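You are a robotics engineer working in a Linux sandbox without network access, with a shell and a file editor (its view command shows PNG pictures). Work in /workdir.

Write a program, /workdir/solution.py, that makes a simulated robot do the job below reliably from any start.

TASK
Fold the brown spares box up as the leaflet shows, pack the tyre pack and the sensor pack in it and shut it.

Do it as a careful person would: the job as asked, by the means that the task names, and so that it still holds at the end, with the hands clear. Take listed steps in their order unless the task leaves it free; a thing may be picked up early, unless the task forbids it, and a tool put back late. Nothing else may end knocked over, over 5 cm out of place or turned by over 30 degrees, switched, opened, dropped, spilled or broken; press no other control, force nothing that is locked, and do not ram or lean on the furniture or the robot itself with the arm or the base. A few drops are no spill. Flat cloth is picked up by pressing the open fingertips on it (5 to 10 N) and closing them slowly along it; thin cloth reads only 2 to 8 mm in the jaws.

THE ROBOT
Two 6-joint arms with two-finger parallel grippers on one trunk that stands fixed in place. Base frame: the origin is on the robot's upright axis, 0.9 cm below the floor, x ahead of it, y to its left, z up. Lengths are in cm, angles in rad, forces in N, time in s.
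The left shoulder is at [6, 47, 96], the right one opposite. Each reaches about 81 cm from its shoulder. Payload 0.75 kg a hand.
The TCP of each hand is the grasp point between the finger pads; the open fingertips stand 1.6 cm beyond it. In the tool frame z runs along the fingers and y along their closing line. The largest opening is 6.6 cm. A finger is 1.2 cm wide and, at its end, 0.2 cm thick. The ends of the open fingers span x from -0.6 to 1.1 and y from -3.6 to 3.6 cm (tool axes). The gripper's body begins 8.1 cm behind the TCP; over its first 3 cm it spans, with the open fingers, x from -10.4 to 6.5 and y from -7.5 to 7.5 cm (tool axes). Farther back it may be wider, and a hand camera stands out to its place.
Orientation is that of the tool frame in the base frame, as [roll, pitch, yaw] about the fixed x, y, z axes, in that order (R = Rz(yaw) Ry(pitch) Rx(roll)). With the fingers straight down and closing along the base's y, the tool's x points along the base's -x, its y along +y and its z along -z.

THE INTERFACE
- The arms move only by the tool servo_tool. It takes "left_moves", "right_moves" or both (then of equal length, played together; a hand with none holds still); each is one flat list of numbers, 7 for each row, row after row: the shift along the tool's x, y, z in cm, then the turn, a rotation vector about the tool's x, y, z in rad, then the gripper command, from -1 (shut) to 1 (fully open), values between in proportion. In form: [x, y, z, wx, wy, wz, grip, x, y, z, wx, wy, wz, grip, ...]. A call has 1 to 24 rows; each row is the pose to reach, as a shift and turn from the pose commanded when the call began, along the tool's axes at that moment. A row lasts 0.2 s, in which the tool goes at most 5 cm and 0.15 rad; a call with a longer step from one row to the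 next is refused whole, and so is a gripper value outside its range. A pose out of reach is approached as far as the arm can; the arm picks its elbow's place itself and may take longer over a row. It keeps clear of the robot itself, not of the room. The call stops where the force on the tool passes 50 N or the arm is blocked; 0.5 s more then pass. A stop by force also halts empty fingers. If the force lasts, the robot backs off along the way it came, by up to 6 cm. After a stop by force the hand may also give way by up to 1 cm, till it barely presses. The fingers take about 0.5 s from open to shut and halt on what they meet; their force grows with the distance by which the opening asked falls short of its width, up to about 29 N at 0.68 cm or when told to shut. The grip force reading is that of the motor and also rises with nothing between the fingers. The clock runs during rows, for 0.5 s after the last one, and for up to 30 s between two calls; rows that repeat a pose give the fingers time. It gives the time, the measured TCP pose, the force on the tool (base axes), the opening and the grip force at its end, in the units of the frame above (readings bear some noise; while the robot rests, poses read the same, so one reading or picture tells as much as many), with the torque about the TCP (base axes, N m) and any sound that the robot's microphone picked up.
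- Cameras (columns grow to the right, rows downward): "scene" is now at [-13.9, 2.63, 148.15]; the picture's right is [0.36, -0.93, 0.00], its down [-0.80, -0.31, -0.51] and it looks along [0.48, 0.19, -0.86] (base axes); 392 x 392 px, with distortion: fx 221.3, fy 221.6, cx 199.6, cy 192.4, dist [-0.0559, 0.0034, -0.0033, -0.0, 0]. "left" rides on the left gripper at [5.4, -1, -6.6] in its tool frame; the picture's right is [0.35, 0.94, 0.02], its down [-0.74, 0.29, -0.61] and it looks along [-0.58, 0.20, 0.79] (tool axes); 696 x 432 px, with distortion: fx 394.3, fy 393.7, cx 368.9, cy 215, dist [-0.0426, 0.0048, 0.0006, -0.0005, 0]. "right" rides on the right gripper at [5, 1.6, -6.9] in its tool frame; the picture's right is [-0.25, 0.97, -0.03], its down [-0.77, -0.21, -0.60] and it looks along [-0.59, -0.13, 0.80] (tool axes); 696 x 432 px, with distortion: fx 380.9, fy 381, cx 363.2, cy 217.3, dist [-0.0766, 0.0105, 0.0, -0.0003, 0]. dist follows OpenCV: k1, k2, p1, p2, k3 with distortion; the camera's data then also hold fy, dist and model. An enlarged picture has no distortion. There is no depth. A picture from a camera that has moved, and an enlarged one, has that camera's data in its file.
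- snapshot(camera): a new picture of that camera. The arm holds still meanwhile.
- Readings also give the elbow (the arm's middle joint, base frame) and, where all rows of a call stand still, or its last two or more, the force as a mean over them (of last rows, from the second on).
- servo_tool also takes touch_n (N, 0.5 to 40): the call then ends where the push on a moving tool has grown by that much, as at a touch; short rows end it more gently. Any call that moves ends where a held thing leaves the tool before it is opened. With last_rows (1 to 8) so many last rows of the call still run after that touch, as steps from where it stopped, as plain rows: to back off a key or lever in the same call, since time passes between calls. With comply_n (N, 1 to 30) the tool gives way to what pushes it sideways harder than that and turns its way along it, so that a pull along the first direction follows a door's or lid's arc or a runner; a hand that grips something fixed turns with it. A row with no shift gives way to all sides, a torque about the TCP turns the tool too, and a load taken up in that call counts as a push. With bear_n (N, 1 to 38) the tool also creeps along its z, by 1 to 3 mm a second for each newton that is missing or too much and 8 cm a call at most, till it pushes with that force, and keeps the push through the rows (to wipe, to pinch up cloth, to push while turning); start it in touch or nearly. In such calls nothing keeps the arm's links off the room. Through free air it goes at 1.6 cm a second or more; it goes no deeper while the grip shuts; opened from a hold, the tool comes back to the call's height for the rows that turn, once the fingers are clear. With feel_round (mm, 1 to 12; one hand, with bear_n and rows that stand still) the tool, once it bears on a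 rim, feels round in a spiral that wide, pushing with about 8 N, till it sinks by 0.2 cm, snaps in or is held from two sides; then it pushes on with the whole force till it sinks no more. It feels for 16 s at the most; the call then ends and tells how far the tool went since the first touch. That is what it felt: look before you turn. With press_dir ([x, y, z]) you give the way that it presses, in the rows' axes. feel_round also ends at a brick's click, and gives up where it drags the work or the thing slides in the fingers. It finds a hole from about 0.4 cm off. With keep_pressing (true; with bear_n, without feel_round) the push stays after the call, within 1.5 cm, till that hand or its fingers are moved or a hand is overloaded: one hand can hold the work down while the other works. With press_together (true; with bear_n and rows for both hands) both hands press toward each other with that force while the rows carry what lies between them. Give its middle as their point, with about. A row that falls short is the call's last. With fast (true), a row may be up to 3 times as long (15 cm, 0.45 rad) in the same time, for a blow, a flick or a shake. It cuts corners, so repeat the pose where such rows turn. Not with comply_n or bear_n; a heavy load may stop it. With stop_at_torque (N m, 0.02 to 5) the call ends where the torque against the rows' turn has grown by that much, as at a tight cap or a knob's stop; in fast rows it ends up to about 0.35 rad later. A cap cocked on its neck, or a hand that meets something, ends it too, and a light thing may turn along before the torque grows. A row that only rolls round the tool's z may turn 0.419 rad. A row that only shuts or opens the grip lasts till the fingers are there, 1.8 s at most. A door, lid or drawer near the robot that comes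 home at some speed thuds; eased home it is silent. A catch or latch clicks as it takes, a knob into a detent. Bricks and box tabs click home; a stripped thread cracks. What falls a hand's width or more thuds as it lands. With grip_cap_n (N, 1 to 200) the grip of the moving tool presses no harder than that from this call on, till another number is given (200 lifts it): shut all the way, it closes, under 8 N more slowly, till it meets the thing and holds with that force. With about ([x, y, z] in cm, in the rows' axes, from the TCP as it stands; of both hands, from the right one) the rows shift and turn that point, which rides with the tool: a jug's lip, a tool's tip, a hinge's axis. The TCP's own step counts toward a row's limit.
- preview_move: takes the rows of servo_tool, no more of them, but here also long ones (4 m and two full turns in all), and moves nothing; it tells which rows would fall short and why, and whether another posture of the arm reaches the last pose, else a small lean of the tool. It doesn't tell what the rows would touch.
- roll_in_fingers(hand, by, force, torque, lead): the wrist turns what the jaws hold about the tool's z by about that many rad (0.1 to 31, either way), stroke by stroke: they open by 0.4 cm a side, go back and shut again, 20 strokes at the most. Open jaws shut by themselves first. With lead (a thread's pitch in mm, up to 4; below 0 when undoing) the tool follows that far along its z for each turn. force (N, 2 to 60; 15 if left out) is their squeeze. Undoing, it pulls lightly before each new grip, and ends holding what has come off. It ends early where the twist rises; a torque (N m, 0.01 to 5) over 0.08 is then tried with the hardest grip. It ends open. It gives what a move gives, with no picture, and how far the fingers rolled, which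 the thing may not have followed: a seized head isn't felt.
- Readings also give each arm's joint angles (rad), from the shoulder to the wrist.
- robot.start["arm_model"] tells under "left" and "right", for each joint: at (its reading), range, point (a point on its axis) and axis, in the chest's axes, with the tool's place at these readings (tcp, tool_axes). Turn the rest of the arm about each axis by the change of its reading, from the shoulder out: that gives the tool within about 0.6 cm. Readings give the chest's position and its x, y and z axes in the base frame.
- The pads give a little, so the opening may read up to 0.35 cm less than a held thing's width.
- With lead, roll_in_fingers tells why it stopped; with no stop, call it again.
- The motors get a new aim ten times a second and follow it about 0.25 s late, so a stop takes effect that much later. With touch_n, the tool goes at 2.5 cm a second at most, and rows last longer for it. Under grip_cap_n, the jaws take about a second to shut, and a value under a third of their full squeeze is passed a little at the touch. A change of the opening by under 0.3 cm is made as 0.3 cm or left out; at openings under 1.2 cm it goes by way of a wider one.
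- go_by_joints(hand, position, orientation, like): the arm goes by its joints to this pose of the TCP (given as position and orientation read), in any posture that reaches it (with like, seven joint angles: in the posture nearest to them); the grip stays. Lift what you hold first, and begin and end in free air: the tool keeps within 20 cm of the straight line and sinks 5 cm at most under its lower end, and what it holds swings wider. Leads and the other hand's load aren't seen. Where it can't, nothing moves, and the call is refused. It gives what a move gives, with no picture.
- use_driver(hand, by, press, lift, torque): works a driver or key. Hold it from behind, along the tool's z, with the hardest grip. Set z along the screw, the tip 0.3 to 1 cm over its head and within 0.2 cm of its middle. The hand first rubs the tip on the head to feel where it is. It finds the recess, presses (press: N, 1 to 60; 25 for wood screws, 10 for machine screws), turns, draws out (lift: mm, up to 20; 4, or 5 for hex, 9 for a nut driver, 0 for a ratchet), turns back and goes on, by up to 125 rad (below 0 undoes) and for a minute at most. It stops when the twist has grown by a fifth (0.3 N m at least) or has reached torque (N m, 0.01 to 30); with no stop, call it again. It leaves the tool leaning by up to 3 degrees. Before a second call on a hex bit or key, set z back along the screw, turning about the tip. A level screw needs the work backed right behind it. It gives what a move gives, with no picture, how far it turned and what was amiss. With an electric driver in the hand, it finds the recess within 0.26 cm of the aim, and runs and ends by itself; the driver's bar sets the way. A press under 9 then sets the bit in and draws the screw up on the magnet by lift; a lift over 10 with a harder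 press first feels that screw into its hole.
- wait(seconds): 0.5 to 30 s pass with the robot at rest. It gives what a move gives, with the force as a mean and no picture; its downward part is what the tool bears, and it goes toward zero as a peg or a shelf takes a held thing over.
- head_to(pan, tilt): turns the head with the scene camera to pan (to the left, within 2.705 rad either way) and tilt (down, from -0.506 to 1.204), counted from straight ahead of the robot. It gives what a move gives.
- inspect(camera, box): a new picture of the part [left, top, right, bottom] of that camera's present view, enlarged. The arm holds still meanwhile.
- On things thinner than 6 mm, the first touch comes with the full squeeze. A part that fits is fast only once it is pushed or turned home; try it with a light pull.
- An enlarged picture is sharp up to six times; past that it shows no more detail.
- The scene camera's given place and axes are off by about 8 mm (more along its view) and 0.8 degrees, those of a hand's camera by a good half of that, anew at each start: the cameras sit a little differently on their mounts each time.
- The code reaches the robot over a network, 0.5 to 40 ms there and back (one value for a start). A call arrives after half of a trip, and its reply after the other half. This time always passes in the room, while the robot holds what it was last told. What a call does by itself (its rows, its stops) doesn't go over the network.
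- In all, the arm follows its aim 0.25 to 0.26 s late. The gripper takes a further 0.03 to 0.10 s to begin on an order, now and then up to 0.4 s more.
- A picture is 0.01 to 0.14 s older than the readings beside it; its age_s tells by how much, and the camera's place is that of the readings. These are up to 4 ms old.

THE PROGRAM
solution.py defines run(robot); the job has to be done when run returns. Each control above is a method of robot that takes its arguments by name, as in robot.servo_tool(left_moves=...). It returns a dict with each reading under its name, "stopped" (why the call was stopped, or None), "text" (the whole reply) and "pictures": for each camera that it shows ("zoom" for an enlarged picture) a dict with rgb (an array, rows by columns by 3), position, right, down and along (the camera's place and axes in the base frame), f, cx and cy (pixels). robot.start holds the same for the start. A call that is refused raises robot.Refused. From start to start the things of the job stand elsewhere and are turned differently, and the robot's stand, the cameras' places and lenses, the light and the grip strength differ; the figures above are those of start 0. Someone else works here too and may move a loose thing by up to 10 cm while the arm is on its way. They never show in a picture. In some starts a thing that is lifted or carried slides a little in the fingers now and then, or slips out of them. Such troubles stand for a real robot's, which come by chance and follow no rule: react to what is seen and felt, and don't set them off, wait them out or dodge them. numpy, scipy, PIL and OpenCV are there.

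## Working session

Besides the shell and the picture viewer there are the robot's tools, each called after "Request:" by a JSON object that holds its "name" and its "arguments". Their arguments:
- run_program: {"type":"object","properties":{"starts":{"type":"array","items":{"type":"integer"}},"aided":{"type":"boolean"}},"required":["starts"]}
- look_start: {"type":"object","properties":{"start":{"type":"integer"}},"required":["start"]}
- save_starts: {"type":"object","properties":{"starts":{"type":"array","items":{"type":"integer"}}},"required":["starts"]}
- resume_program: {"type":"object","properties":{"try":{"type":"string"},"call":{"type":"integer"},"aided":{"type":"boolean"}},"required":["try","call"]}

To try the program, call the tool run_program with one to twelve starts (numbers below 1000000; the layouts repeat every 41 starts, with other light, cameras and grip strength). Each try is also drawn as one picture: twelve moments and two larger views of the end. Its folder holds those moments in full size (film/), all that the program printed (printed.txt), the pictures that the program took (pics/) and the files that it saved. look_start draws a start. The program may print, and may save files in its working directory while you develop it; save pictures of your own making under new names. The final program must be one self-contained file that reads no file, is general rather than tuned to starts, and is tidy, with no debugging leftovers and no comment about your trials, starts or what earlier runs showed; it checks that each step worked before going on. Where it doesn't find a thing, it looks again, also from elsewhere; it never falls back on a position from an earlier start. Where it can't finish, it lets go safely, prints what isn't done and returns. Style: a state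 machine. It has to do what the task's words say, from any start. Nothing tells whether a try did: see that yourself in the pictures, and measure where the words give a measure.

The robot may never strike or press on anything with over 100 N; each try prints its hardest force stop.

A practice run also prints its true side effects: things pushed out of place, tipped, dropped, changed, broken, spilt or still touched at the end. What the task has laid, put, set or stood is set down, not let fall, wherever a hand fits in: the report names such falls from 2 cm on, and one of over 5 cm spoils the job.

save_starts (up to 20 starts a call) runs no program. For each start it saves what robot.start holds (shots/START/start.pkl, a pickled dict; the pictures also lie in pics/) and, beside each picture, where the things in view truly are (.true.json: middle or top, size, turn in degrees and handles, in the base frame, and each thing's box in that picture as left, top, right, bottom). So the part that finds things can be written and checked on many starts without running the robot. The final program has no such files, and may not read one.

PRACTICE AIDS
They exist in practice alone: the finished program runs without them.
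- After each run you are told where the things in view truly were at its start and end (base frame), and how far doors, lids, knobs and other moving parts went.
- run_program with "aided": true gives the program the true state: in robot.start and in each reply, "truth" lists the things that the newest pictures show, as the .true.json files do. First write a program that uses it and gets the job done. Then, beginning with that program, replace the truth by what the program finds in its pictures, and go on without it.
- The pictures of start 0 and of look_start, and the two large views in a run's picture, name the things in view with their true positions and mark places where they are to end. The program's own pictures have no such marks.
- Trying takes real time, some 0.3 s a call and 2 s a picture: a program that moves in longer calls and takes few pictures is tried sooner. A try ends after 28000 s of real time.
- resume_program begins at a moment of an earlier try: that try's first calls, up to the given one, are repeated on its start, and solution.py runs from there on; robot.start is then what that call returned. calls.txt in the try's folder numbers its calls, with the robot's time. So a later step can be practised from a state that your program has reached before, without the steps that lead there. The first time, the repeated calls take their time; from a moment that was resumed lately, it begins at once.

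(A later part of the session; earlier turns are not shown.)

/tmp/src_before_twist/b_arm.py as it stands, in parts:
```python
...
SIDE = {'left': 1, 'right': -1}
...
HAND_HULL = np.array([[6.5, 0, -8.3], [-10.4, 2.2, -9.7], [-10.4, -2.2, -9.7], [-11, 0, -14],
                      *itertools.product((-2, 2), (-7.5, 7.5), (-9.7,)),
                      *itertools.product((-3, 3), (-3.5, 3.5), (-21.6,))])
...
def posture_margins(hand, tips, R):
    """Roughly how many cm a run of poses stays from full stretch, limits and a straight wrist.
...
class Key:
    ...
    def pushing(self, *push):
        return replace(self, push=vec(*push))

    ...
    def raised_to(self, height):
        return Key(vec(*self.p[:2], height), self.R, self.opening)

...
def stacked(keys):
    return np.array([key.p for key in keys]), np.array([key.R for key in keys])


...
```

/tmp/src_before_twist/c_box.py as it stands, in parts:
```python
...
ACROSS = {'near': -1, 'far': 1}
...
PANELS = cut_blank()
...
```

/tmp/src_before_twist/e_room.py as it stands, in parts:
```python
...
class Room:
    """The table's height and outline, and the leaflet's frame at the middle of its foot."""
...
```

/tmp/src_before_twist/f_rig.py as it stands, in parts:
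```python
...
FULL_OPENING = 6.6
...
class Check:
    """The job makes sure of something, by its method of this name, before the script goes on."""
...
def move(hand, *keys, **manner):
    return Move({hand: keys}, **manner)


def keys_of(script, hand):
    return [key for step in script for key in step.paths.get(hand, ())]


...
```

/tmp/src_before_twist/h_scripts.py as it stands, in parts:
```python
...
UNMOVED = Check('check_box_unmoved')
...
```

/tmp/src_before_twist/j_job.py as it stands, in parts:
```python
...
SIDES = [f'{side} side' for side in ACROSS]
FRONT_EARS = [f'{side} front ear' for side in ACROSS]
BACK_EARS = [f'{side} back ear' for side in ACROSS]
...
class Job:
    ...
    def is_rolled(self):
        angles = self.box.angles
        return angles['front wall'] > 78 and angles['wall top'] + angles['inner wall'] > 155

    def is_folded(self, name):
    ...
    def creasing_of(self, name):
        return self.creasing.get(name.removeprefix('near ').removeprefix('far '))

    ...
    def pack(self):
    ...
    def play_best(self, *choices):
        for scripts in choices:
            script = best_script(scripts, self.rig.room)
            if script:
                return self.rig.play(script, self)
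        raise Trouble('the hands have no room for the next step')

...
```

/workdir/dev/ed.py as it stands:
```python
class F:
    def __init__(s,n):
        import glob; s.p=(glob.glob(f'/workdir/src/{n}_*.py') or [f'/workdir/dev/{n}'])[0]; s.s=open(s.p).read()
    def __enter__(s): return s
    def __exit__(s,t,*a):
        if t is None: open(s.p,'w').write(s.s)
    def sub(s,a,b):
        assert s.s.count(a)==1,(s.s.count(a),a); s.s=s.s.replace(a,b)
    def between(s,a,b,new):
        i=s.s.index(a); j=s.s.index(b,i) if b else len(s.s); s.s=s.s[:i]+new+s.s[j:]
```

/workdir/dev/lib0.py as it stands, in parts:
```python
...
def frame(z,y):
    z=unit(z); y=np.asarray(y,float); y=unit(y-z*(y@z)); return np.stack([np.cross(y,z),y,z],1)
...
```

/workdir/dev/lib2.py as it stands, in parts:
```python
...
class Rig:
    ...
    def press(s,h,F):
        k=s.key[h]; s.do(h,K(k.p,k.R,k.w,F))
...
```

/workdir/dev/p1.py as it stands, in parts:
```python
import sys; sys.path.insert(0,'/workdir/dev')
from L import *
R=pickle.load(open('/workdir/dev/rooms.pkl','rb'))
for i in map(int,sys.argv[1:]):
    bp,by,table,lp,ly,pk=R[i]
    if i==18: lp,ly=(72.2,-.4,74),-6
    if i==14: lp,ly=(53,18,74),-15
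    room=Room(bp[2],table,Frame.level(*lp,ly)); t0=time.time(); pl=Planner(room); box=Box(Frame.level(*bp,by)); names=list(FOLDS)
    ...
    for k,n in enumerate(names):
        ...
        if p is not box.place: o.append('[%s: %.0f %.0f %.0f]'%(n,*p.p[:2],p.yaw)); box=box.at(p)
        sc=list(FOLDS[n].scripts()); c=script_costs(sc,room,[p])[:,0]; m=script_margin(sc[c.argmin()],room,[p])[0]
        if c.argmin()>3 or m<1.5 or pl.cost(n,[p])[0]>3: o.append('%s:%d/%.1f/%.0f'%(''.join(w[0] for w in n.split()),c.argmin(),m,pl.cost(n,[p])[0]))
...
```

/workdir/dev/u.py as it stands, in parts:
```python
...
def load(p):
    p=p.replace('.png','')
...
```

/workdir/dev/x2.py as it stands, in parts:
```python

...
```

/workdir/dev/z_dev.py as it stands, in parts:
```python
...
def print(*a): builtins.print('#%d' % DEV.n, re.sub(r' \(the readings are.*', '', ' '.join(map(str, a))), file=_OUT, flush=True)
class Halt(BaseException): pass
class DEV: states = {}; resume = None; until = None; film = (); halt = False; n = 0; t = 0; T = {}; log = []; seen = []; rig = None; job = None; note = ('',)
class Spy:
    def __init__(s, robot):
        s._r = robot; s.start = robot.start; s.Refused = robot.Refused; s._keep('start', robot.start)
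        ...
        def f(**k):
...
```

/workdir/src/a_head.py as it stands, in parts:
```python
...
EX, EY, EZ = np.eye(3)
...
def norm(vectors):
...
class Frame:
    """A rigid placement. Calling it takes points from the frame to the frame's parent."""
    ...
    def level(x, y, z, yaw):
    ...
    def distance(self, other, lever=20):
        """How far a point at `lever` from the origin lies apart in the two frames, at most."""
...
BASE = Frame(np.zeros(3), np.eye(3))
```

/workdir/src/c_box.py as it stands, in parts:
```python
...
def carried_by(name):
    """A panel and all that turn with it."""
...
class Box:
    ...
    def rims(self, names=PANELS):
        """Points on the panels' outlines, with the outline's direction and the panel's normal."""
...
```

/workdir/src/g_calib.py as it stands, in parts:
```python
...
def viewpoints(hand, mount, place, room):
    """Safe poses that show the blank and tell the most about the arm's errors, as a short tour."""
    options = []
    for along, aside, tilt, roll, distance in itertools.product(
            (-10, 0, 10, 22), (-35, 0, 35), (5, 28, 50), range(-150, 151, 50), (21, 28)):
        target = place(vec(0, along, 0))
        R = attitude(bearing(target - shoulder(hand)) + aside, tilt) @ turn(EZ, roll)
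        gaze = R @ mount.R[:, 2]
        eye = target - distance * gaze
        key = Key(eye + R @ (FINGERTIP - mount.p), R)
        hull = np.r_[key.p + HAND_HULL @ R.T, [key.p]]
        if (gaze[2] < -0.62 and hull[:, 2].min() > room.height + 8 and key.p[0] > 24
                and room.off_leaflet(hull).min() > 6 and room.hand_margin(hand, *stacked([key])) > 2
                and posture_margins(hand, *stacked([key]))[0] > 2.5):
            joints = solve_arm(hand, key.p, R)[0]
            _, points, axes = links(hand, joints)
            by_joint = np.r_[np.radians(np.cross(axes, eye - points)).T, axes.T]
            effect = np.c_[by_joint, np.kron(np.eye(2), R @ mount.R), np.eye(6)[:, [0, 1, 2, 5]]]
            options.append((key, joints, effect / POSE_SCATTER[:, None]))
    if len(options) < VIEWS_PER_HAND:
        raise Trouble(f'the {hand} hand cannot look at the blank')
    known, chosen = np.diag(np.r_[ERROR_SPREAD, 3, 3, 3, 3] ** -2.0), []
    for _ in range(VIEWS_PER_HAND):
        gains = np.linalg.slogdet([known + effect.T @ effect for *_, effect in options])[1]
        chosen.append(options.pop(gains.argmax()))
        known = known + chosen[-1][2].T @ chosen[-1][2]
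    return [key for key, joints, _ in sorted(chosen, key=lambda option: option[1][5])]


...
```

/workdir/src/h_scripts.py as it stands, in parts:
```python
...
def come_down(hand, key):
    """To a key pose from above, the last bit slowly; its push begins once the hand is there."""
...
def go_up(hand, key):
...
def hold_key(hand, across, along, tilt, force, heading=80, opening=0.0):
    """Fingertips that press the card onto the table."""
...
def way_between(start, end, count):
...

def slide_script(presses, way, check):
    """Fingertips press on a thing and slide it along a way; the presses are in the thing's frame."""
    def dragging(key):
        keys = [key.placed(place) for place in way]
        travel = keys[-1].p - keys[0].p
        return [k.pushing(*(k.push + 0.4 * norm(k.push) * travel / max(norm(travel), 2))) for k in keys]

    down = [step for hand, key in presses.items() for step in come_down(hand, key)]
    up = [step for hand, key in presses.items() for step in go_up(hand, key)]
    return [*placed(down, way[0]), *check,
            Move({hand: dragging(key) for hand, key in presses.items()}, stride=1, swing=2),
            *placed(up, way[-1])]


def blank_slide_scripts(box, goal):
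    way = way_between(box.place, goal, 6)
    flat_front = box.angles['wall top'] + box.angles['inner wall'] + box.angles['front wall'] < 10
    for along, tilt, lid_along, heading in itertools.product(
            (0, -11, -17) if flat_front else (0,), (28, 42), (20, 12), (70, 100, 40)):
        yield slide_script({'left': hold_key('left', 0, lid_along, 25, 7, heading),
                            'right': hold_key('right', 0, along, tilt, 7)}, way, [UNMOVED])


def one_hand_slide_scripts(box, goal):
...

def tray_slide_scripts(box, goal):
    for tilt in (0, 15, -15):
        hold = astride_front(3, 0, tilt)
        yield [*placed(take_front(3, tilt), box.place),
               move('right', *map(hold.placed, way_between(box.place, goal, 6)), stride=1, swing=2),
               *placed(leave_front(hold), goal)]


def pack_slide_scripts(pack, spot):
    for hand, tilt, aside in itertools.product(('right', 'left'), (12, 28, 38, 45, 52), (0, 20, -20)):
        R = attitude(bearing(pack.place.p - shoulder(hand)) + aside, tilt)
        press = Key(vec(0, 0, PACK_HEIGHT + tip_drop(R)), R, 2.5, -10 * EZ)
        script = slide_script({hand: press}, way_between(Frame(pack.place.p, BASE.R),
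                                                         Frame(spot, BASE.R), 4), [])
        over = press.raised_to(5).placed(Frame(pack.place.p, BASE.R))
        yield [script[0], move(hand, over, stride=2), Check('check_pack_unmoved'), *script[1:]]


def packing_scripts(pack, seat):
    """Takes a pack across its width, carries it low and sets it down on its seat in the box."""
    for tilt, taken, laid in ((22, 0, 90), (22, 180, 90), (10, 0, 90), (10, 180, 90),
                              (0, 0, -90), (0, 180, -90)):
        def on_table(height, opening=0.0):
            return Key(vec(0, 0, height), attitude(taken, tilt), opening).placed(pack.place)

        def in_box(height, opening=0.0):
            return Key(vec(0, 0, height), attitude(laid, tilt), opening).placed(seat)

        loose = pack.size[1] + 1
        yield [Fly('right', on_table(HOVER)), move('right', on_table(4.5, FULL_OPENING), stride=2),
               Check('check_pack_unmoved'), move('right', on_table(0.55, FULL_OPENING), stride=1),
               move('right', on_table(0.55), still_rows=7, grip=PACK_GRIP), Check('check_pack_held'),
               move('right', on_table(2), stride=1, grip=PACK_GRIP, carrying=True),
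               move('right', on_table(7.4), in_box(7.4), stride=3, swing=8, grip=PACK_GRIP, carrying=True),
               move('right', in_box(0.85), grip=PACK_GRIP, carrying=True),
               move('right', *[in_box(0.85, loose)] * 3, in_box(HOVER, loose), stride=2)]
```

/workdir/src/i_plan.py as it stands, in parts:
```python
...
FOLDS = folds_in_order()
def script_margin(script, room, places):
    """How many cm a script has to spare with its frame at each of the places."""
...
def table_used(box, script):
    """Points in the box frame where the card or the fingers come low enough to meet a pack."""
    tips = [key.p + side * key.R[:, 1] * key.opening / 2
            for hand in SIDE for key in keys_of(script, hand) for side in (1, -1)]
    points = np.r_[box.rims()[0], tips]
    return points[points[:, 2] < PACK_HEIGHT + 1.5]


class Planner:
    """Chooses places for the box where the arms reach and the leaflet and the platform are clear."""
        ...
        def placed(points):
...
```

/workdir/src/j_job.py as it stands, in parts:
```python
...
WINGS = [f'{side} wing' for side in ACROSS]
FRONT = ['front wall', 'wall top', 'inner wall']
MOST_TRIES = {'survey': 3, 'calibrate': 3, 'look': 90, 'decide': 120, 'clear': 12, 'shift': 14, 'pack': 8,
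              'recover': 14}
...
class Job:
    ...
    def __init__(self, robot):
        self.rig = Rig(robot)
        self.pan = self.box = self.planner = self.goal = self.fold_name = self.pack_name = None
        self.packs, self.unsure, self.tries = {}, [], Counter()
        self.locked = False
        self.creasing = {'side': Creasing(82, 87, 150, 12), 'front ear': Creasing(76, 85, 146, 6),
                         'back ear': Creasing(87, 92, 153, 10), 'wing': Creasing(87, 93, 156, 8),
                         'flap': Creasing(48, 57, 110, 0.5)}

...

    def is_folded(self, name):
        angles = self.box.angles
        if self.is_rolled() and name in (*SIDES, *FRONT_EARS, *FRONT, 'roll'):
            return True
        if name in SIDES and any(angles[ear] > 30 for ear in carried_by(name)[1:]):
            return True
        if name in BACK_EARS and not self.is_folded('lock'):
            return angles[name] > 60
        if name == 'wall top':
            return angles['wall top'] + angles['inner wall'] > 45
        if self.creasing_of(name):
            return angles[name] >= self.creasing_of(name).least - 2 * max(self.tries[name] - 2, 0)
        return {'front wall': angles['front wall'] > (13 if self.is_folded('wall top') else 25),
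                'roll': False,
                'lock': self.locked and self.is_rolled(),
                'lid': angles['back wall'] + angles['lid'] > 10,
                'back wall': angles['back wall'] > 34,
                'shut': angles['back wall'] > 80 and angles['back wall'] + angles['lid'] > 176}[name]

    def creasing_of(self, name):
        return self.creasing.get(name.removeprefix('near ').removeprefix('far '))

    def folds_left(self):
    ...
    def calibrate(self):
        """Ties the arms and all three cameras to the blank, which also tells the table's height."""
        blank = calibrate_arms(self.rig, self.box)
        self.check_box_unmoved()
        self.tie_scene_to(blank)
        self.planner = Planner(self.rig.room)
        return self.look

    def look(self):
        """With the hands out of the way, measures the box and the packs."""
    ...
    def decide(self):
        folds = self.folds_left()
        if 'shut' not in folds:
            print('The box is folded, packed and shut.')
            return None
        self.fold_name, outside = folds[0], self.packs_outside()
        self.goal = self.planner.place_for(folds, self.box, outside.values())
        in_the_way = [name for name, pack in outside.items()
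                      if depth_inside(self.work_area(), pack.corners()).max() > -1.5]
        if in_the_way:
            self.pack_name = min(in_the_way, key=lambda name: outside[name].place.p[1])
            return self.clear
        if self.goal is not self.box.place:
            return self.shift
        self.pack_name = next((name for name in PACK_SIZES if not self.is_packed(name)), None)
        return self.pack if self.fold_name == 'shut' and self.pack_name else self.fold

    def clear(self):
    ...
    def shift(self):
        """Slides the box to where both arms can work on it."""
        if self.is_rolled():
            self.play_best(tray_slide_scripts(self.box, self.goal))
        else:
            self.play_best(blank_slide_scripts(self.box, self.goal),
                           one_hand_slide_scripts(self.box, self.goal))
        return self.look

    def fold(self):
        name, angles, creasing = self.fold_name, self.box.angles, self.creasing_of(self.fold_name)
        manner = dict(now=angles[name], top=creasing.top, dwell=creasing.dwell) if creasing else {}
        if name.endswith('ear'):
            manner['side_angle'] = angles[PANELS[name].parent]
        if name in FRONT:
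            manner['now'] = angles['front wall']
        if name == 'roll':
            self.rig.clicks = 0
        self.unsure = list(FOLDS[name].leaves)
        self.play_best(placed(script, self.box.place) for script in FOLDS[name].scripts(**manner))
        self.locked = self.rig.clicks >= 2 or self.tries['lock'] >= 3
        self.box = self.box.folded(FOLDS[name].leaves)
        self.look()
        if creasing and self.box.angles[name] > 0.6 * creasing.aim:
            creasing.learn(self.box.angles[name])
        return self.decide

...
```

```bash
cd /workdir/dev; cat z_dev.py; cat > p2.py <<'E'
from L import *
R=pickle.load(open('/workdir/dev/rooms.pkl','rb'))
def room(i):
    bp,by,table,lp,ly,pk=R[i]
    if i==18: lp,ly=(72.2,-.4,74),-6
    if i==14: lp,ly=(53,18,74),-15
    return Room(bp[2],table,Frame.level(*lp,ly))
if __name__=='__main__':
    rm=room(1); pl=Planner(rm); places=[Frame.level(x,y,rm.height,w) for x,y,w in ((40,-4,-6),(38,-4,0),(36,-4,0),(40,-8,0),(40,0,6))]
    for n,S in pl.scripts.items():
        if len(sys.argv)>1 and not re.search(sys.argv[1],n): continue
        for sc in S[:3]:
            low=min((k.p+HAND_HULL@k.R.T)[:,2].min() for h in SIDE for k in keys_of(sc,h))
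            P=placed(sc,places[0]); print(n,'low %.1f'%low,script_margin(sc,rm,places).round(1),[posture_margins(h,*stacked(keys_of(P,h))).round(1) for h in SIDE if keys_of(P,h)])
E
time python3 p2.py 'twist|lid|flap|front$|back wall'
```

```text
# ======== development wrapper ========
import builtins, pickle, time, traceback
np.set_printoptions(precision=2, suppress=True, linewidth=170)
_OUT = open('out.txt', 'w')
def print(*a): builtins.print('#%d' % DEV.n, re.sub(r' \(the readings are.*', '', ' '.join(map(str, a))), file=_OUT, flush=True)
class Halt(BaseException): pass
class DEV: states = {}; resume = None; until = None; film = (); halt = False; n = 0; t = 0; T = {}; log = []; seen = []; rig = None; job = None; note = ('',)
class Spy:
    def __init__(s, robot):
        s._r = robot; s.start = robot.start; s.Refused = robot.Refused; s._keep('start', robot.start)
    def _keep(s, name, r):
        DEV.t = r.get('t', DEV.t)
        for t in r.get('truth', []): DEV.T[t['name']] = t
        DEV.seen = [t['name'] for t in r.get('truth', [])]
        x = [l for l in r['text'].split('\n') if l and not l.startswith(('t:', 'left_', 'right_', 'chest', 'head', 'truth', 'left joints', 'right joints'))]
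        x = [l for l in x if 'held thing' not in l and not l.startswith(('stops so far', 'stopped in'))]
        if x and not r['pictures']: print('  MSG', str(x)[:200])
        if r['pictures'] and name != 'start':
            pics = {}
            for c, p in r['pictures'].items():
                pics[c] = dict(p); pics[c]['rgb'] = cv2.imencode('.png', np.asarray(p['rgb'], np.uint8))[1]
            rig = DEV.rig; job = DEV.job
            DEV.log.append(dict(n=DEV.n, pics=pics, T=dict(DEV.T), seen=DEV.seen, note=DEV.note,
                readings={k: v for k, v in rig.readings.items() if k not in ('pictures', 'truth', 'arm_model')},
                se2=(rig.scene_error.p, rig.scene_error.R), cc=dict(rig.card_colours), cal={h: (a.zero_errors, a.camera_error) for h, a in rig.arms.items()},
                box=job and job.box and (job.box.place.p, job.box.place.yaw, dict(job.box.angles))))
    def __getattr__(s, name):
        def f(**k):
            DEV.n += 1
            try: r = getattr(s._r, name)(**k)
            except s.Refused:
                if 'like' in k: print('refused', k['hand'], DEV.rig.arms[k['hand']].read_joints, np.delete(k['like'], 2))
                raise
            s._keep(name, r); return r
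        return f
_init = Rig.__init__
def _i(s, robot): DEV.rig = s; _init(s, robot)
Rig.__init__ = _i
def true_place():
    t = DEV.T['brown spares box']; c = vec(*t['centre'][:2]); a = []
    for n, (u, v) in (('lid flap', (0, 30.2)), ('left lid wing', (-8.2, 22.08)), ('right lid wing', (8.2, 22.08)), ('lid', (0, 13.95))):
        x = DEV.T.get('brown spares box ' + n)
        if x and x['name'] in DEV.seen and abs(x['pivot'][2] - t['centre'][2]) < .3: a.append((bearing(vec(*x['pivot'][:2]) - c) - bearing((u, v)), v * v))
    yaw = np.average([x[0] for x in a], weights=[x[1] for x in a]) if a else t['yaw']
    return Frame.level(*c, (t['centre'][2] + sum(t['foot_top_z'])) / 3 - .15, float(np.clip(yaw, t['yaw'] - .5, t['yaw'] + .5)))
SHORT = {'near side': 'nS', 'far side': 'fS', 'near back ear': 'nB', 'far back ear': 'fB', 'near front ear': 'nF', 'far front ear': 'fF', 'front wall': 'FW', 'wall top': 'WT', 'inner wall': 'IW', 'near wing': 'nW', 'far wing': 'fW', 'flap': 'FL', 'back wall': 'BW', 'lid': 'LID'}
def tname(n): return 'brown spares box ' + n.replace('near', 'left').replace('far', 'right').replace('wing', 'lid wing').replace('flap', 'lid flap')
def true_angles(): return {n: DEV.T[tname(n)]['now'] for n in SHORT if tname(n) in DEV.T}
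_run = globals().get('run')
def run(robot):
    t0 = time.time()
    try: (globals().get('main') or _run)(Spy(robot))
    except Halt: pass
    except Exception: print(traceback.format_exc(limit=-4)[-900:])
    print('sim %.0f real %.0f cpu %.0f' % (DEV.t, time.time() - t0, time.process_time()))
    pickle.dump(DEV.log, open('log.pkl', 'wb')); pickle.dump(DEV.states, open('states.pkl', 'wb'))

def _wrap(cls, name, before=None, after=None):
    f = getattr(cls, name)
    def g(s, *a, **k):
        if before: before(s)
        r = f(s, *a, **k)
        if after: after(s, r)
        return r
    g.__name__ = name; setattr(cls, name, g)
DEV.last = {}; DEV.off = None; DEV.place = None
def _cal(s, r):
    if s.planner and DEV.T:
        DEV.off = s.box.place @ true_place().inverse(); print('cal', true_place().change_to(s.box.place)[[0, 1, 2, 5]])
    if s.planner: print('leaflet', s.rig.room.leaflet.p[:2].round(), round(s.rig.room.leaflet.yaw))
def _dec(s, r):
    T = true_angles() if DEV.T else {}; o = []
    for n, k in SHORT.items():
        a = s.box.angles[n]; t = T.get(n, a); l = DEV.last.get(n, (0, 0))
        if abs(a - l[0]) > 2.5 or abs(t - l[1]) > 2.5: DEV.last[n] = (a, t); o.append('%s=%.0f' % (k, a) + ('(%.0f)' % t if abs(a - t) > 1.5 else ''))
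    p = s.box.place
    if DEV.place is None or p.distance(DEV.place) > .5: o.append('at %.1f %.1f %.0f' % (*p.p[:2], p.yaw))
    DEV.place = p
    if DEV.off:
        e = (DEV.off @ true_place()).change_to(p)[[0, 1, 5]]
        if abs(e[:2]).max() > .2 or abs(e[2]) > .8: o.append('ERR%s' % e)
    nm = r and r.__name__
    print(*o, '>', {'fold': s.fold_name, 'shift': s.goal and 'shift %.0f %.0f %.0f' % (*s.goal.p[:2], s.goal.yaw)}.get(nm) or '%s %s' % (nm, s.pack_name in s.packs and (s.pack_name[0] + str(s.packs[s.pack_name].place.p[:2].round()))))
_wrap(Job, '__init__', after=lambda s, r: setattr(DEV, 'job', s))
_wrap(Job, 'calibrate', after=_cal); _wrap(Job, 'decide', after=_dec)
for _n in ('survey', 'calibrate', 'see_box', 'see_angles', 'see_packs', 'check_box_unmoved', 'check_pack_unmoved'):
    _wrap(Job, _n, before=lambda s, n=_n: setattr(DEV, 'note', (n, s.fold_name, s.pack_name, list(s.unsure))))


def _f(f): return f and (f.p, f.R)
def save_state(s):
    r = s.rig
    DEV.states[DEV.n] = pickle.dumps(dict(arms={h: (a.zero_errors, a.camera_error) for h, a in r.arms.items()}, se2=_f(r.scene_error), cc=r.card_colours, pan=s.pan,
        room=(r.room.height, r.room.table, _f(r.room.leaflet)), box=(_f(s.box.place), s.box.angles), clicks=r.clicks, locked=s.locked,
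        packs={n: (_f(p.place), p.size) for n, p in s.packs.items()}, tries=dict(s.tries), off=_f(DEV.off), T=DEV.T,
        creasing={n: vars(c) for n, c in s.creasing.items()}))
def load_state(s):
    d = pickle.loads(DEV.resume); r = s.rig; DEV.resume = None
    for h, a in r.arms.items(): a.zero_errors, a.camera_error = d['arms'][h]
    s.pan = d.get('pan', .15); r.card_colours = d.get('cc', dict(scene=(.31, -.35), left=(.25, -.35), right=(.1, -.35))); r.room = Room(*d['room'][:2], Frame(*d['room'][2])); s.box = Box(Frame(*d['box'][0]), d['box'][1])
    r.clicks = d['clicks']; s.locked = d['locked']; s.packs = {n: Pack(Frame(*f), z) for n, (f, z) in d['packs'].items()}
    DEV.off = d['off'] and Frame(*d['off']); DEV.T = {**d['T'], **DEV.T}
    c = r.look_around().camera; r.scene_error = Frame(*d['se2']) if 'se2' in d else c.inverse() @ Frame(*d['se']) @ c; r.overview.camera @= r.scene_error
    s.planner = Planner(r.room)
    return s.look
_survey = Job.survey
def survey(s): return load_state(s) if DEV.resume else _survey(s)
Job.survey = survey
def _until(s, r):
    if DEV.until and DEV.until(s): raise Halt
_wrap(Job, 'decide', before=save_state, after=_until)
def shot(s, tag='', box=None):
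    DEV.note = ('film', tag); j = DEV.job
    s.look_at(j.box.place(np.array(DEV.view or [[-12, -17, 0], [12, 14, 7]], float)), 0)
    T = true_angles(); o = []
    for n, k in SHORT.items():
        if n in T and abs(T[n] - DEV.shown.get(n, j.box.angles[n])) > 1.5: DEV.shown[n] = T[n]; o.append('%s=%.0f' % (k, T[n]))
    if DEV.off:
        e = j.box.place.change_to(DEV.off @ true_place())[[0, 1, 5]]
        if abs(e - DEV.shown.get('e', 0)).max() > .3: o.append('moved%s' % e.round(1)); DEV.shown['e'] = e
    for h, a in s.arms.items():
        if a.key and not s.is_parked(h) and h[0] in tag:
            o.append('%s d%s F%s' % (h[0], ((s.tips(h).p - a.key.p) @ j.box.place.R).round(1), (vec(*s.readings[h + '_force']) @ j.box.place.R).round().astype(int)))
    print('   ', *o)
DEV.view = None; DEV.shown = {}; DEV.rows = 24
_follow = Rig.follow
def follow(s, step):
    global ROWS_PER_CALL
    on = DEV.job.planner and (DEV.state in DEV.film or DEV.state == 'fold' and DEV.job.fold_name in DEV.film)
    if not on: return _follow(s, step)
    ROWS_PER_CALL = DEV.rows; c = s.call
    def call(name, **k):
        r = c(name, **k)
        if name == 'servo_tool' and (DEV.only is None or DEV.only in step.paths) and min(DEV.job.box.place.local(s.tips(h).p)[2] for h in step.paths) < DEV.below: shot(s, ''.join(h[0] for h in step.paths))
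        return r
    s.call = call
    try: _follow(s, step)
    finally: del s.call; ROWS_PER_CALL = 24
Rig.follow = follow; DEV.only = None; DEV.below = 8
_ct = Job.count_try
def count_try(s, state):
    DEV.state = state; DEV.shown = {}
    if state == 'recover' and DEV.halt: shot(s.rig, 'lr'); raise Halt
    _ct(s, state)
Job.count_try = count_try
lid low 4.5 [ 3.2  4.3  5.3  5.9 -0.6] [array([  8.9, -24.2]), array([3.2, 3.2])]
lid low 2.8 [4.4 5.2 5.8 6.4 1.2] [array([  8.9, -24.2]), array([4.4, 4.4])]
far side twist low 6.3 [9.1 7.2 6.6 8.4 6. ] [array([9.1, 2.6]), array([11., 11.])]
far side twist low 3.7 [9.1 7.2 6.6 8.4 6.1] [array([9.1, 2.6]), array([9.6, 9.6])]
far side twist low 5.5 [ 4.6  3.3  4.9  2.4 -7.6] [array([9.1, 2.6]), array([4.6, 3.5])]
near side twist low 6.3 [2.2 2.4 0.7 4.  6.1] [array([9.1, 2.6]), array([  2.4, -22.1])]
near side twist low 3.7 [3.9 4.2 2.2 6.2 6.1] [array([9.1, 2.6]), array([  6.1, -23.4])]
near side twist low 5.5 [-3.1 -3.1 -4.2 -3.3 -0.9] [array([9.1, 2.6]), array([-23.9,  -2.4])]
front low 5.6 [ 1.7  3.1  4.2  4.9 -5.3] [array([8.6, 5.4]), array([  1.3, -25.2])]
near wing twist low 3.5 [ 8.3  2.5  0.8  4.8 -0.2] [array([  8.9, -24. ]), array([11. , -4.2])]
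near wing twist low 1.0 [10.2  4.7  2.7  6.7  2.7] [array([ 11.2, -23.3]), array([11. , -4.2])]
near wing twist low 2.5 [-0.9 -4.8 -6.3 -2.7 -7.4] [array([-22.9,   0.7]), array([11. , -4.2])]
far wing twist low 3.5 [ 6.1  9.9 10.8  8.3  6.9] [array([6.1, 6.1]), array([11. , -4.2])]
far wing twist low 1.0 [ 8.3 10.7 10.7 10.   6.9] [array([8.3, 8.3]), array([11. , -4.2])]
far wing twist low 2.5 [-3.8  3.5  5.   1.1  5.8] [array([-3.8, -3.8]), array([11. , -4.2])]
flap low 5.3 [7.8 8.9 8.5 5.8 6.9] [array([  7.8, -23.2]), array([11. , -4.2])]
back wall low 2.0 [6.5 7.9 7.7 7.2 6.9] [array([6.5, 6.5]), array([11. , -4.2])]
real	0m5.168s
user	0m4.626s
sys	0m0.713s
```

```bash
cd /workdir/dev; cat > /tmp/q.py <<'E'
import sys; sys.path.insert(0,'/workdir/dev')
from L import *
A=dict.fromkeys(PANELS,0.); A['lid']=23
for nm,hand in (('far side twist','right'),('near side twist','right'),('near wing twist','left'),('far wing twist','left')):
  for g,sc in zip(TWIST_GRIPS,FOLDS[nm].scripts(A)):
    K=keys_of(sc,hand)
    print(nm,g)
    for k in (K[3],K[6],K[12]): print('   p',k.p,'x',k.R[:,0],'y',k.R[:,1],'z',k.R[:,2],k.opening)
E
python3 /tmp/q.py
```

```text
far side twist (90, 0)
   p [ 11.15 -10.25   8.01] x [ 1. -0. -0.] y [-0.   -0.5  -0.87] z [ 0.    0.87 -0.5 ] 5
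   p [11.15 -9.65  9.68] x [ 1. -0. -0.] y [-0.   -0.5  -0.87] z [ 0.    0.87 -0.5 ] 0
   p [ 9.51 -8.77 11.86] x [0.34 0.35 0.87] y [ 0.93 -0.26 -0.26] z [ 0.13  0.9  -0.42] 0
far side twist (90, -12)
   p [ 11.15 -10.25   8.01] x [ 0.98 -0.18  0.1 ] y [-0.   -0.5  -0.87] z [ 0.21  0.85 -0.49] 5
   p [11.15 -9.65  9.68] x [ 0.98 -0.18  0.1 ] y [-0.   -0.5  -0.87] z [ 0.21  0.85 -0.49] 0
   p [ 9.51 -8.77 11.86] x [0.31 0.16 0.94] y [ 0.93 -0.26 -0.26] z [ 0.2   0.95 -0.22] 0
far side twist (-90, 24)
   p [ 11.15 -10.25   8.01] x [-0.91 -0.35  0.2 ] y [-0.    0.5   0.87] z [-0.41  0.79 -0.46] 5
   p [11.15 -9.65  9.68] x [-0.91 -0.35  0.2 ] y [-0.    0.5   0.87] z [-0.41  0.79 -0.46] 0
   p [ 9.51 -8.77 11.86] x [-0.37 -0.69 -0.63] y [-0.93  0.26  0.26] z [-0.02  0.68 -0.73] 0
near side twist (90, 0)
   p [-11.15 -10.25   8.01] x [-1.  0. -0.] y [-0.    0.5   0.87] z [ 0.    0.87 -0.5 ] 5
   p [-11.15  -9.65   9.68] x [-1.  0. -0.] y [-0.    0.5   0.87] z [ 0.    0.87 -0.5 ] 0
   p [-9.51 -8.77 11.86] x [-0.34  0.35  0.87] y [0.93 0.26 0.26] z [-0.13  0.9  -0.42] 0
near side twist (90, -12)
   p [-11.15 -10.25   8.01] x [-0.98 -0.18  0.1 ] y [-0.    0.5   0.87] z [-0.21  0.85 -0.49] 5
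   p [-11.15  -9.65   9.68] x [-0.98 -0.18  0.1 ] y [-0.    0.5   0.87] z [-0.21  0.85 -0.49] 0
   p [-9.51 -8.77 11.86] x [-0.31  0.16  0.94] y [0.93 0.26 0.26] z [-0.2   0.95 -0.22] 0
near side twist (-90, 24)
   p [-11.15 -10.25   8.01] x [ 0.91 -0.35  0.2 ] y [-0.   -0.5  -0.87] z [ 0.41  0.79 -0.46] 5
   p [-11.15  -9.65   9.68] x [ 0.91 -0.35  0.2 ] y [-0.   -0.5  -0.87] z [ 0.41  0.79 -0.46] 0
   p [-9.51 -8.77 11.86] x [ 0.37 -0.69 -0.63] y [-0.93 -0.26 -0.26] z [ 0.02  0.68 -0.73] 0
near wing twist (90, 0)
   p [-10.7   25.04   4.86] x [-1. -0. -0.] y [ 0.    0.59 -0.81] z [ 0.   -0.81 -0.59] 5
   p [-10.7   24.59   5.81] x [-1. -0. -0.] y [ 0.    0.59 -0.81] z [ 0.   -0.81 -0.59] 0
   p [-9.06 23.49  7.88] x [-0.34 -0.44  0.83] y [-0.93  0.28 -0.23] z [-0.13 -0.85 -0.51] 0
near wing twist (90, -12)
   p [-10.7   25.04   4.86] x [-0.98  0.17  0.12] y [ 0.    0.59 -0.81] z [-0.21 -0.79 -0.57] 5
   p [-10.7   24.59   5.81] x [-0.98  0.17  0.12] y [ 0.    0.59 -0.81] z [-0.21 -0.79 -0.57] 0
   p [-9.06 23.49  7.88] x [-0.31 -0.25  0.92] y [-0.93  0.28 -0.23] z [-0.2  -0.93 -0.32] 0
near wing twist (-90, 24)
   p [-10.7   25.04   4.86] x [0.91 0.33 0.24] y [ 0.   -0.59  0.81] z [ 0.41 -0.74 -0.54] 5
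   p [-10.7   24.59   5.81] x [0.91 0.33 0.24] y [ 0.   -0.59  0.81] z [ 0.41 -0.74 -0.54] 0
   p [-9.06 23.49  7.88] x [ 0.37  0.75 -0.55] y [ 0.93 -0.28  0.23] z [ 0.02 -0.6  -0.8 ] 0
far wing twist (90, 0)
   p [10.7  25.04  4.86] x [ 1.  0. -0.] y [ 0.   -0.59  0.81] z [ 0.   -0.81 -0.59] 5
   p [10.7  24.59  5.81] x [ 1.  0. -0.] y [ 0.   -0.59  0.81] z [ 0.   -0.81 -0.59] 0
   p [ 9.06 23.49  7.88] x [ 0.34 -0.44  0.83] y [-0.93 -0.28  0.23] z [ 0.13 -0.85 -0.51] 0
far wing twist (90, -12)
   p [10.7  25.04  4.86] x [0.98 0.17 0.12] y [ 0.   -0.59  0.81] z [ 0.21 -0.79 -0.57] 5
   p [10.7  24.59  5.81] x [0.98 0.17 0.12] y [ 0.   -0.59  0.81] z [ 0.21 -0.79 -0.57] 0
   p [ 9.06 23.49  7.88] x [ 0.31 -0.25  0.92] y [-0.93 -0.28  0.23] z [ 0.2  -0.93 -0.32] 0
far wing twist (-90, 24)
   p [10.7  25.04  4.86] x [-0.91  0.33  0.24] y [ 0.    0.59 -0.81] z [-0.41 -0.74 -0.54] 5
   p [10.7  24.59  5.81] x [-0.91  0.33  0.24] y [ 0.    0.59 -0.81] z [-0.41 -0.74 -0.54] 0
   p [ 9.06 23.49  7.88] x [-0.37  0.75 -0.55] y [ 0.93  0.28 -0.23] z [-0.02 -0.6  -0.8 ] 0
```

```bash
cd /workdir/dev; cat > /tmp/e.py <<'E'
import sys; sys.path.insert(0,'/workdir/dev')
from ed import F
with F('h') as f:
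    f.between('def blank_slide_scripts','def tray_slide_scripts','''def blank_slide_scripts(box, goal):
    """The open fingertips of one hand press on the base and take the blank along."""
    along = 0 if any(box.angles[f'{side} back ear'] > 20 for side in ACROSS) else 6
    for hand, heading, tilt in itertools.product(SIDE, (80, 100, 55), (15, 30, 42)):
        yield slide_script(hand, hold_key(hand, 0, along, tilt, 14, heading, FULL_OPENING),
                           way_between(box.place, goal, 6), UNMOVED)


''')
    f.between('def slide_script','def blank_slide_scripts','''def slide_script(hand, press, way, check):
    """Fingertips press on a thing and slide it along a way; the press is in the thing's frame."""
    keys = [press.placed(place) for place in way]
    travel = keys[-1].p - keys[0].p
    push = press.push + 0.3 * norm(press.push) * travel / max(norm(travel), 2)
    fly, _, down = come_down(hand, press)
    return [*placed([fly, move(hand, press.raised_to(5), stride=2), check, down], way[0]),
            move(hand, keys[0], *(key.pushing(*push) for key in keys), stride=1, swing=2),
            *placed(go_up(hand, press), way[-1])]


''')
    f.between('        script = slide_script({hand: press}','def packing_scripts','''        yield slide_script(hand, press, way_between(Frame(pack.place.p, BASE.R), Frame(spot, BASE.R), 4),
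                           Check('check_pack_unmoved'))


''')
with F('g') as f:
    f.sub("(-10, 0, 10, 22), (-35, 0, 35), (5, 28, 50), range(-150, 151, 50), (21, 28)):","(-14, -7, 0, 10, 22), (-35, -15, 0, 35), (5, 28, 50, 65), range(-150, 151, 50), (21, 28)):")
with F('i') as f:
    f.between('    tips = [key.p + side','    return points[points','''    hands = [key.p + np.r_[HAND_HULL, np.outer((0.5, -0.5), key.opening * EY)] @ key.R.T
             for hand in SIDE for key in keys_of(script, hand)]
    points = np.concatenate([box.rims()[0], *hands])
''')
    f.sub("the card or the fingers come","the card or the hands come")
with F('j') as f:
    f.between('    def is_folded','    def creasing_of','''    def is_folded(self, name):
        angles, panel = self.box.angles, name.removesuffix(' twist')
        if self.is_rolled() and panel in (*SIDES, *FRONT_EARS, 'front', 'roll'):
            return True
        if panel in SIDES and any(angles[ear] > 30 for ear in carried_by(panel)[1:]):
            return True
        if panel != name:
            return angles[panel] > 15
        if name in BACK_EARS and not self.is_folded('lock'):
            return angles[name] > 60
        if self.creasing_of(name):
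            return angles[name] >= self.creasing_of(name).least - 2 * max(self.tries[name] - 2, 0)
        if name == 'lid':
            return all(self.is_folded(fold) or angles['back wall'] + angles['lid'] > least
                       for fold, least in LID_NEEDED.items())
        return {'front': angles['front wall'] > 13 and angles['wall top'] + angles['inner wall'] > 45,
                'roll': False,
                'lock': self.locked and self.is_rolled(),
                'back wall': angles['back wall'] > 34,
                'shut': angles['back wall'] > 80 and angles['back wall'] + angles['lid'] > 176}[name]

''')
    f.sub("FRONT = ['front wall', 'wall top', 'inner wall']\n","LID_NEEDED = {'far side twist': 14, 'near side twist': 14, 'front': 11, 'back wall': 8}\n")
    f.sub("'calibrate': 3","'calibrate': 6")
    f.between("            self.play_best(blank_slide_scripts(self.box, self.goal),","        return self.look\n\n    def fold","""            self.play_best(*(blank_slide_scripts(self.box, place)
                             for place in way_between(self.goal, self.box.place, 4)[:-1]))
""")
    f.between("        name, angles, creasing =","        if name == 'roll':","""        name, creasing = self.fold_name, self.creasing_of(self.fold_name)
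        manner = dict(top=creasing.top, dwell=creasing.dwell) if creasing else {}
""")
    f.sub("        self.play_best(placed(script, self.box.place) for script in FOLDS[name].scripts(**manner))","        self.play_best(placed(script, self.box.place)\n                       for script in FOLDS[name].scripts(self.box.angles, **manner))")
    f.sub("self.pan = self.box = self.planner = self.goal = self.fold_name = self.pack_name = None","self.pan = self.box = self.planner = self.calibrated_at = None\n        self.goal = self.fold_name = self.pack_name = None")
    f.sub("        self.planner = Planner(self.rig.room)\n","        self.planner, self.calibrated_at = Planner(self.rig.room), blank.place\n")
    f.sub("""            return self.shift
""","""            return self.shift
        if not any(self.box.angles.values()) and self.box.place.distance(self.calibrated_at) > 12:
            return self.calibrate
""")
with F('z_dev.py') as f:
    f.sub("    s.planner = Planner(r.room)\n","    s.planner = Planner(r.room); s.calibrated_at = s.box.place\n")
with F('p1.py') as f:
    f.sub("FOLDS[n].scripts())","FOLDS[n].scripts(box.angles))")
E
python3 /tmp/e.py; for i in 0 4 8 12 16; do python3 p1.py $i $((i+1)) $((i+2)) $((i+3)) & done; wait; nproc
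```

```text
12 [49.3 21.4] -15.0 19s [lid: 40 -8 -6]
0 [38.1 27.9] 22.0 19s [lid: 42 -10 0]
4 [43.3  7.8] 16.0 19s [lid: 40 -12 0]
16 [31.4  7.1] 5.0 19s [lid: 31 4 0] [near side twist: 41 -12 6]
8 [35.6  9.8] -29.0 20s [lid: 36 2 0] [near side: 40 -8 -6]
13 [32.4  9.2] -16.0 20s [lid: 40 -12 0]
5 [38.3 27.9] 14.0 20s [lid: 40 -8 -6]
17 [41.1  6.8] 3.0 20s [lid: 41 -10 0]
1 [46.5  9.9] -9.0 20s [lid: 40 -8 -6]
9 [38.7  4.1] 15.0 19s [lid: 41 -10 6]
14 [35.5 11.8] -8.0 20s [lid: 30 4 0] [near side twist: 34 -16 6] [near side: 36 10 -12] ns:11/2.1/3 [near front ear: 34 10 6] ffe:1/1.3/2 [front: 35 -4 -6] nw:5/1.1/3 fw:4/1.6/2 s:0/1.3/2
18 [39.9  3.4] 6.0 20s [lid: 40 -8 -6]
6 [31.9 16.6] -5.0 20s [lid: 41 -12 6]
2 [30.7 18.8] 6.0 20s [lid: 39 -12 18] [near back ear: 36 -14 0] nw:4/0.1/7 fw:4/0.7/4
10 [27.5 10.9] 4.0 20s [lid: 31 2 0] [near side twist: 39 -8 12] [near back ear: 36 -14 0] [near wing: 34 -8 -12] [far wing: 35 -8 6]
15 [36.1 11.3] -2.0 20s [lid: 40 -8 -6]
11 [37.3 11.6] 26.0 20s [lid: 40 -12 0] fw:4/2.4/1
19 [31.2 11.1] 5.0 21s [lid: 41 -12 6] fwt:1/1.5/1 fw:4/1.2/3
7 [35.3 15.5] 11.0 21s [lid: 41 -12 6] fw:4/1.1/3
3 [42.1  2.9] -10.0 21s [lid: 40 -8 -6]
2
```

```bash
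cd /workdir/dev; ./rs 068_start1 140 "DEV.halt=True; DEV.until=lambda s:s.tries[s.fold_name]>1 or s.fold_name=='near back ear'; DEV.film=['lid','far side twist','near side twist','far side']; DEV.below=16; DEV.view=[[-14,-24,0],[14,38,10]]" x2.py
```

```text
/workdir/runs/068_start1
```

Request:
{"name": "resume_program", "arguments": {"try": "068_start1", "call": 140, "aided": true}}

```text
start 1: the program ran to its end; ended at 303 s after 104 calls; force stops 0; side effects: none; picture: runs/076_start1/film.png
truly, at the start (base frame, cm): brown spares box middle [46.5, 9.9, 74.0], turned -9.0 degrees; tyre pack middle [38.0, -14.6, 74.7], turned -71.0 degrees; brown spares box inside top [46.6, 10.0, 74.1], turned -9.0 degrees; sensor pack middle [33.5, -27.1, 74.7], turned -150.0 degrees; brown spares box inner wall middle [43.9, -7.2, 74.0], turned to -0.0 degrees (shut 90.0, open 0.0); brown spares box wall top middle [44.3, -4.3, 74.0], turned to -0.0 degrees (shut 90.0, open 0.0); brown spares box front wall middle [44.8, -1.3, 74.0], turned to -0.0 degrees (shut 90.0, open 0.0); brown spares box left front ear middle [33.6, 0.5, 74.0], turned to -0.0 degrees (shut 90.0, open 0.0); brown spares box right front ear middle [56.0, -3.0, 74.0], turned to -0.0 degrees (shut 90.0, open 0.0); brown spares box left side middle [35.4, 11.6, 74.0], turned to 0.0 degrees (shut 90.0, open 0.0); brown spares box left back ear middle [37.1, 22.7, 74.0], turned to 0.0 degrees (shut 90.0, open 0.0); brown spares box right side middle [57.7, 8.1, 74.0], turned to -0.0 degrees (shut 90.0, open 0.0); brown spares box back wall middle [48.3, 21.0, 74.0], turned to -0.0 degrees (shut 90.0, open 0.0); brown spares box left lid wing middle [39.9, 33.6, 74.0],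 turned to 0.0 degrees (shut 90.0, open 0.0)
truly, at the end (base frame, cm): brown spares box middle [40.7, -3.8, 74.1], turned -7.0 degrees; tyre pack middle [47.8, -33.8, 74.7], turned -71.0 degrees; brown spares box inside top [40.7, -3.6, 74.2], turned -7.0 degrees; sensor pack middle [33.7, -31.0, 74.7], turned -154.0 degrees; brown spares box lid flap middle [44.5, 28.3, 76.2], turned to 1.4 degrees (shut 90.0, open 0.0); brown spares box left lid wing middle [33.1, 19.7, 75.0], turned to 0.1 degrees (shut 90.0, open 0.0); brown spares box inner wall middle [38.6, -20.9, 74.0], turned to 0.0 degrees (shut 90.0, open 0.0); brown spares box lid middle [43.3, 18.2, 74.9], turned to 8.3 degrees (shut 90.0, open 0.0); brown spares box wall top middle [39.0, -18.0, 74.0], turned to 0.1 degrees (shut 90.0, open 0.0); brown spares box front wall middle [39.3, -15.0, 74.0], turned to 0.1 degrees (shut 90.0, open 0.0)
truly, parts that move: brown spares box inner wall turns from 90 (shut) to 0 (open) degrees: -0 at the start, -0 to -0 on the way, 0 at the end; brown spares box wall top turns from 90 (shut) to 0 (open) degrees: -0 at the start, -0 to 0.1 on the way, 0.1 at the end; brown spares box front wall turns from 90 (shut) to 0 (open) degrees: -0 at the start, -0 to 0.1 on the way, 0.1 at the end; brown spares box left front ear turns from 90 (shut) to 0 (open) degrees: -0 at the start, -0 to 0.1 on the way, 0.1 at the end; brown spares box right front ear turns from 90 (shut) to 0 (open) degrees: -0 at the start, -0 to 0.1 on the way, 0.1 at the end; brown spares box left side turns from 90 (shut) to 0 (open) degrees: 0 at the start, 0 to 0 on the way, 0 at the end; brown spares box left back ear turns from 90 (shut) to 0 (open) degrees: 0 at the start, 0 to 0 on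 the way, 0 at the end; brown spares box right side turns from 90 (shut) to 0 (open) degrees: -0 at the start, -0 to -0 on the way, 0 at the end
```

```bash
cd /workdir/dev; ./o; ./f 076 6 260
```

```text
== 076_start1
#144 at 40.9 -3.3 -7 > lid
#147     r d[-0.   0.   0.2] F[ -9 -14   4]
#149     r d[0.1 0.  0.1] F[ 0 -2 23]
#153     l d[-0.2 -0.1  0.1] F[ 2 -1  5]
#155     l d[-0.1  0.  -0.2] F[-4  2 12]
#157     LID=3 moved[ 0.  -0.4 -0.1] l d[-0.  -0.1  5.8] F[11 -4 -3] r d[-0.1 -0.2  0. ] F[ 1  2 24]
#159     l d[-0.  -0.1 -0. ] F[ 1 -1  4] r d[-0.1 -0.2  0. ] F[ 0  3 23]
#161     FL=3 LID=50 l d[ 0.  -0.3  0.2] F[ 2  1 -6]
#164     LID=22 l d[0.1 0.  0.1] F[ 0  1 -6]
#166     moved[ 0.1 -0.3  0.3] r d[ 0.1  0.  -0.4] F[ 1  0 -6]
#172 LID=22 > far side twist
#176     BW=-3 LID=10 moved[0.2 0.2 0.5] l d[-0.2 -0.  -0. ] F[ 4 -3 21]
#179     r d[ 0.1 -0.  -0. ] F[-1 -1 -6]
#181     LID=8 r d[ 0.1  0.1 -0. ] F[ 2  2 -6]
#183     r d[-0.1  0.1 -0. ] F[ 9  3 -5]
#186     LID=4 r d[-0.1 -0.1 -0.2] F[-1 -1 -7]
#188     LID=8 moved[ 0.1 -0.  -0.3] l d[-0.  -0.  -0.1] F[ 0 -1 -5]
#197 LID=8 > lid
#200     moved[ 0.2 -0.1 -0.3] r d[-0.4  0.4  0.5] F[-6 -8  3]
#202     BW=-0 r d[-0.4  0.2 -0. ] F[ 8 15 23]
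#206     l d[ 0.1 -0.2 -0.1] F[2 0 4] r d[-0.4  0.2 -0. ] F[ 8 12 23]
#208     LID=50 l d[-0.1 -0.3 -0.1] F[ 0  1 -6]
#211     LID=22 l d[-0.  -0.2  0.1] F[ 0  0 -6]
#213     r d[-0.5  0.3 -0.4] F[ 0  0 -6]
#219 LID=22 > far side twist
#223     BW=-3 LID=10 moved[0.3 0.3 0.9] l d[-0.2 -0.  -0.1] F[-2 -2 20]
#226     LID=8 r d[-0.  0. -0.] F[-1 -1 -7]
#228     r d[0.  0.1 0.1] F[ 3  2 -6]
#230     LID=6 r d[-0.  0. -0.] F[ 9  4 -6]
#233     LID=4 r d[-0.   0.  -0.4] F[-1  0 -7]
#235     LID=8 moved[0.3 0.2 1.3] l d[-0.1 -0.   0. ] F[ 4  0 -5]
#244 LID=8 at 41.0 -3.3 -6 ERR[-0.21  0.1  -0.14] > lid
#244 sim 302 real 156 cpu 10
27
```

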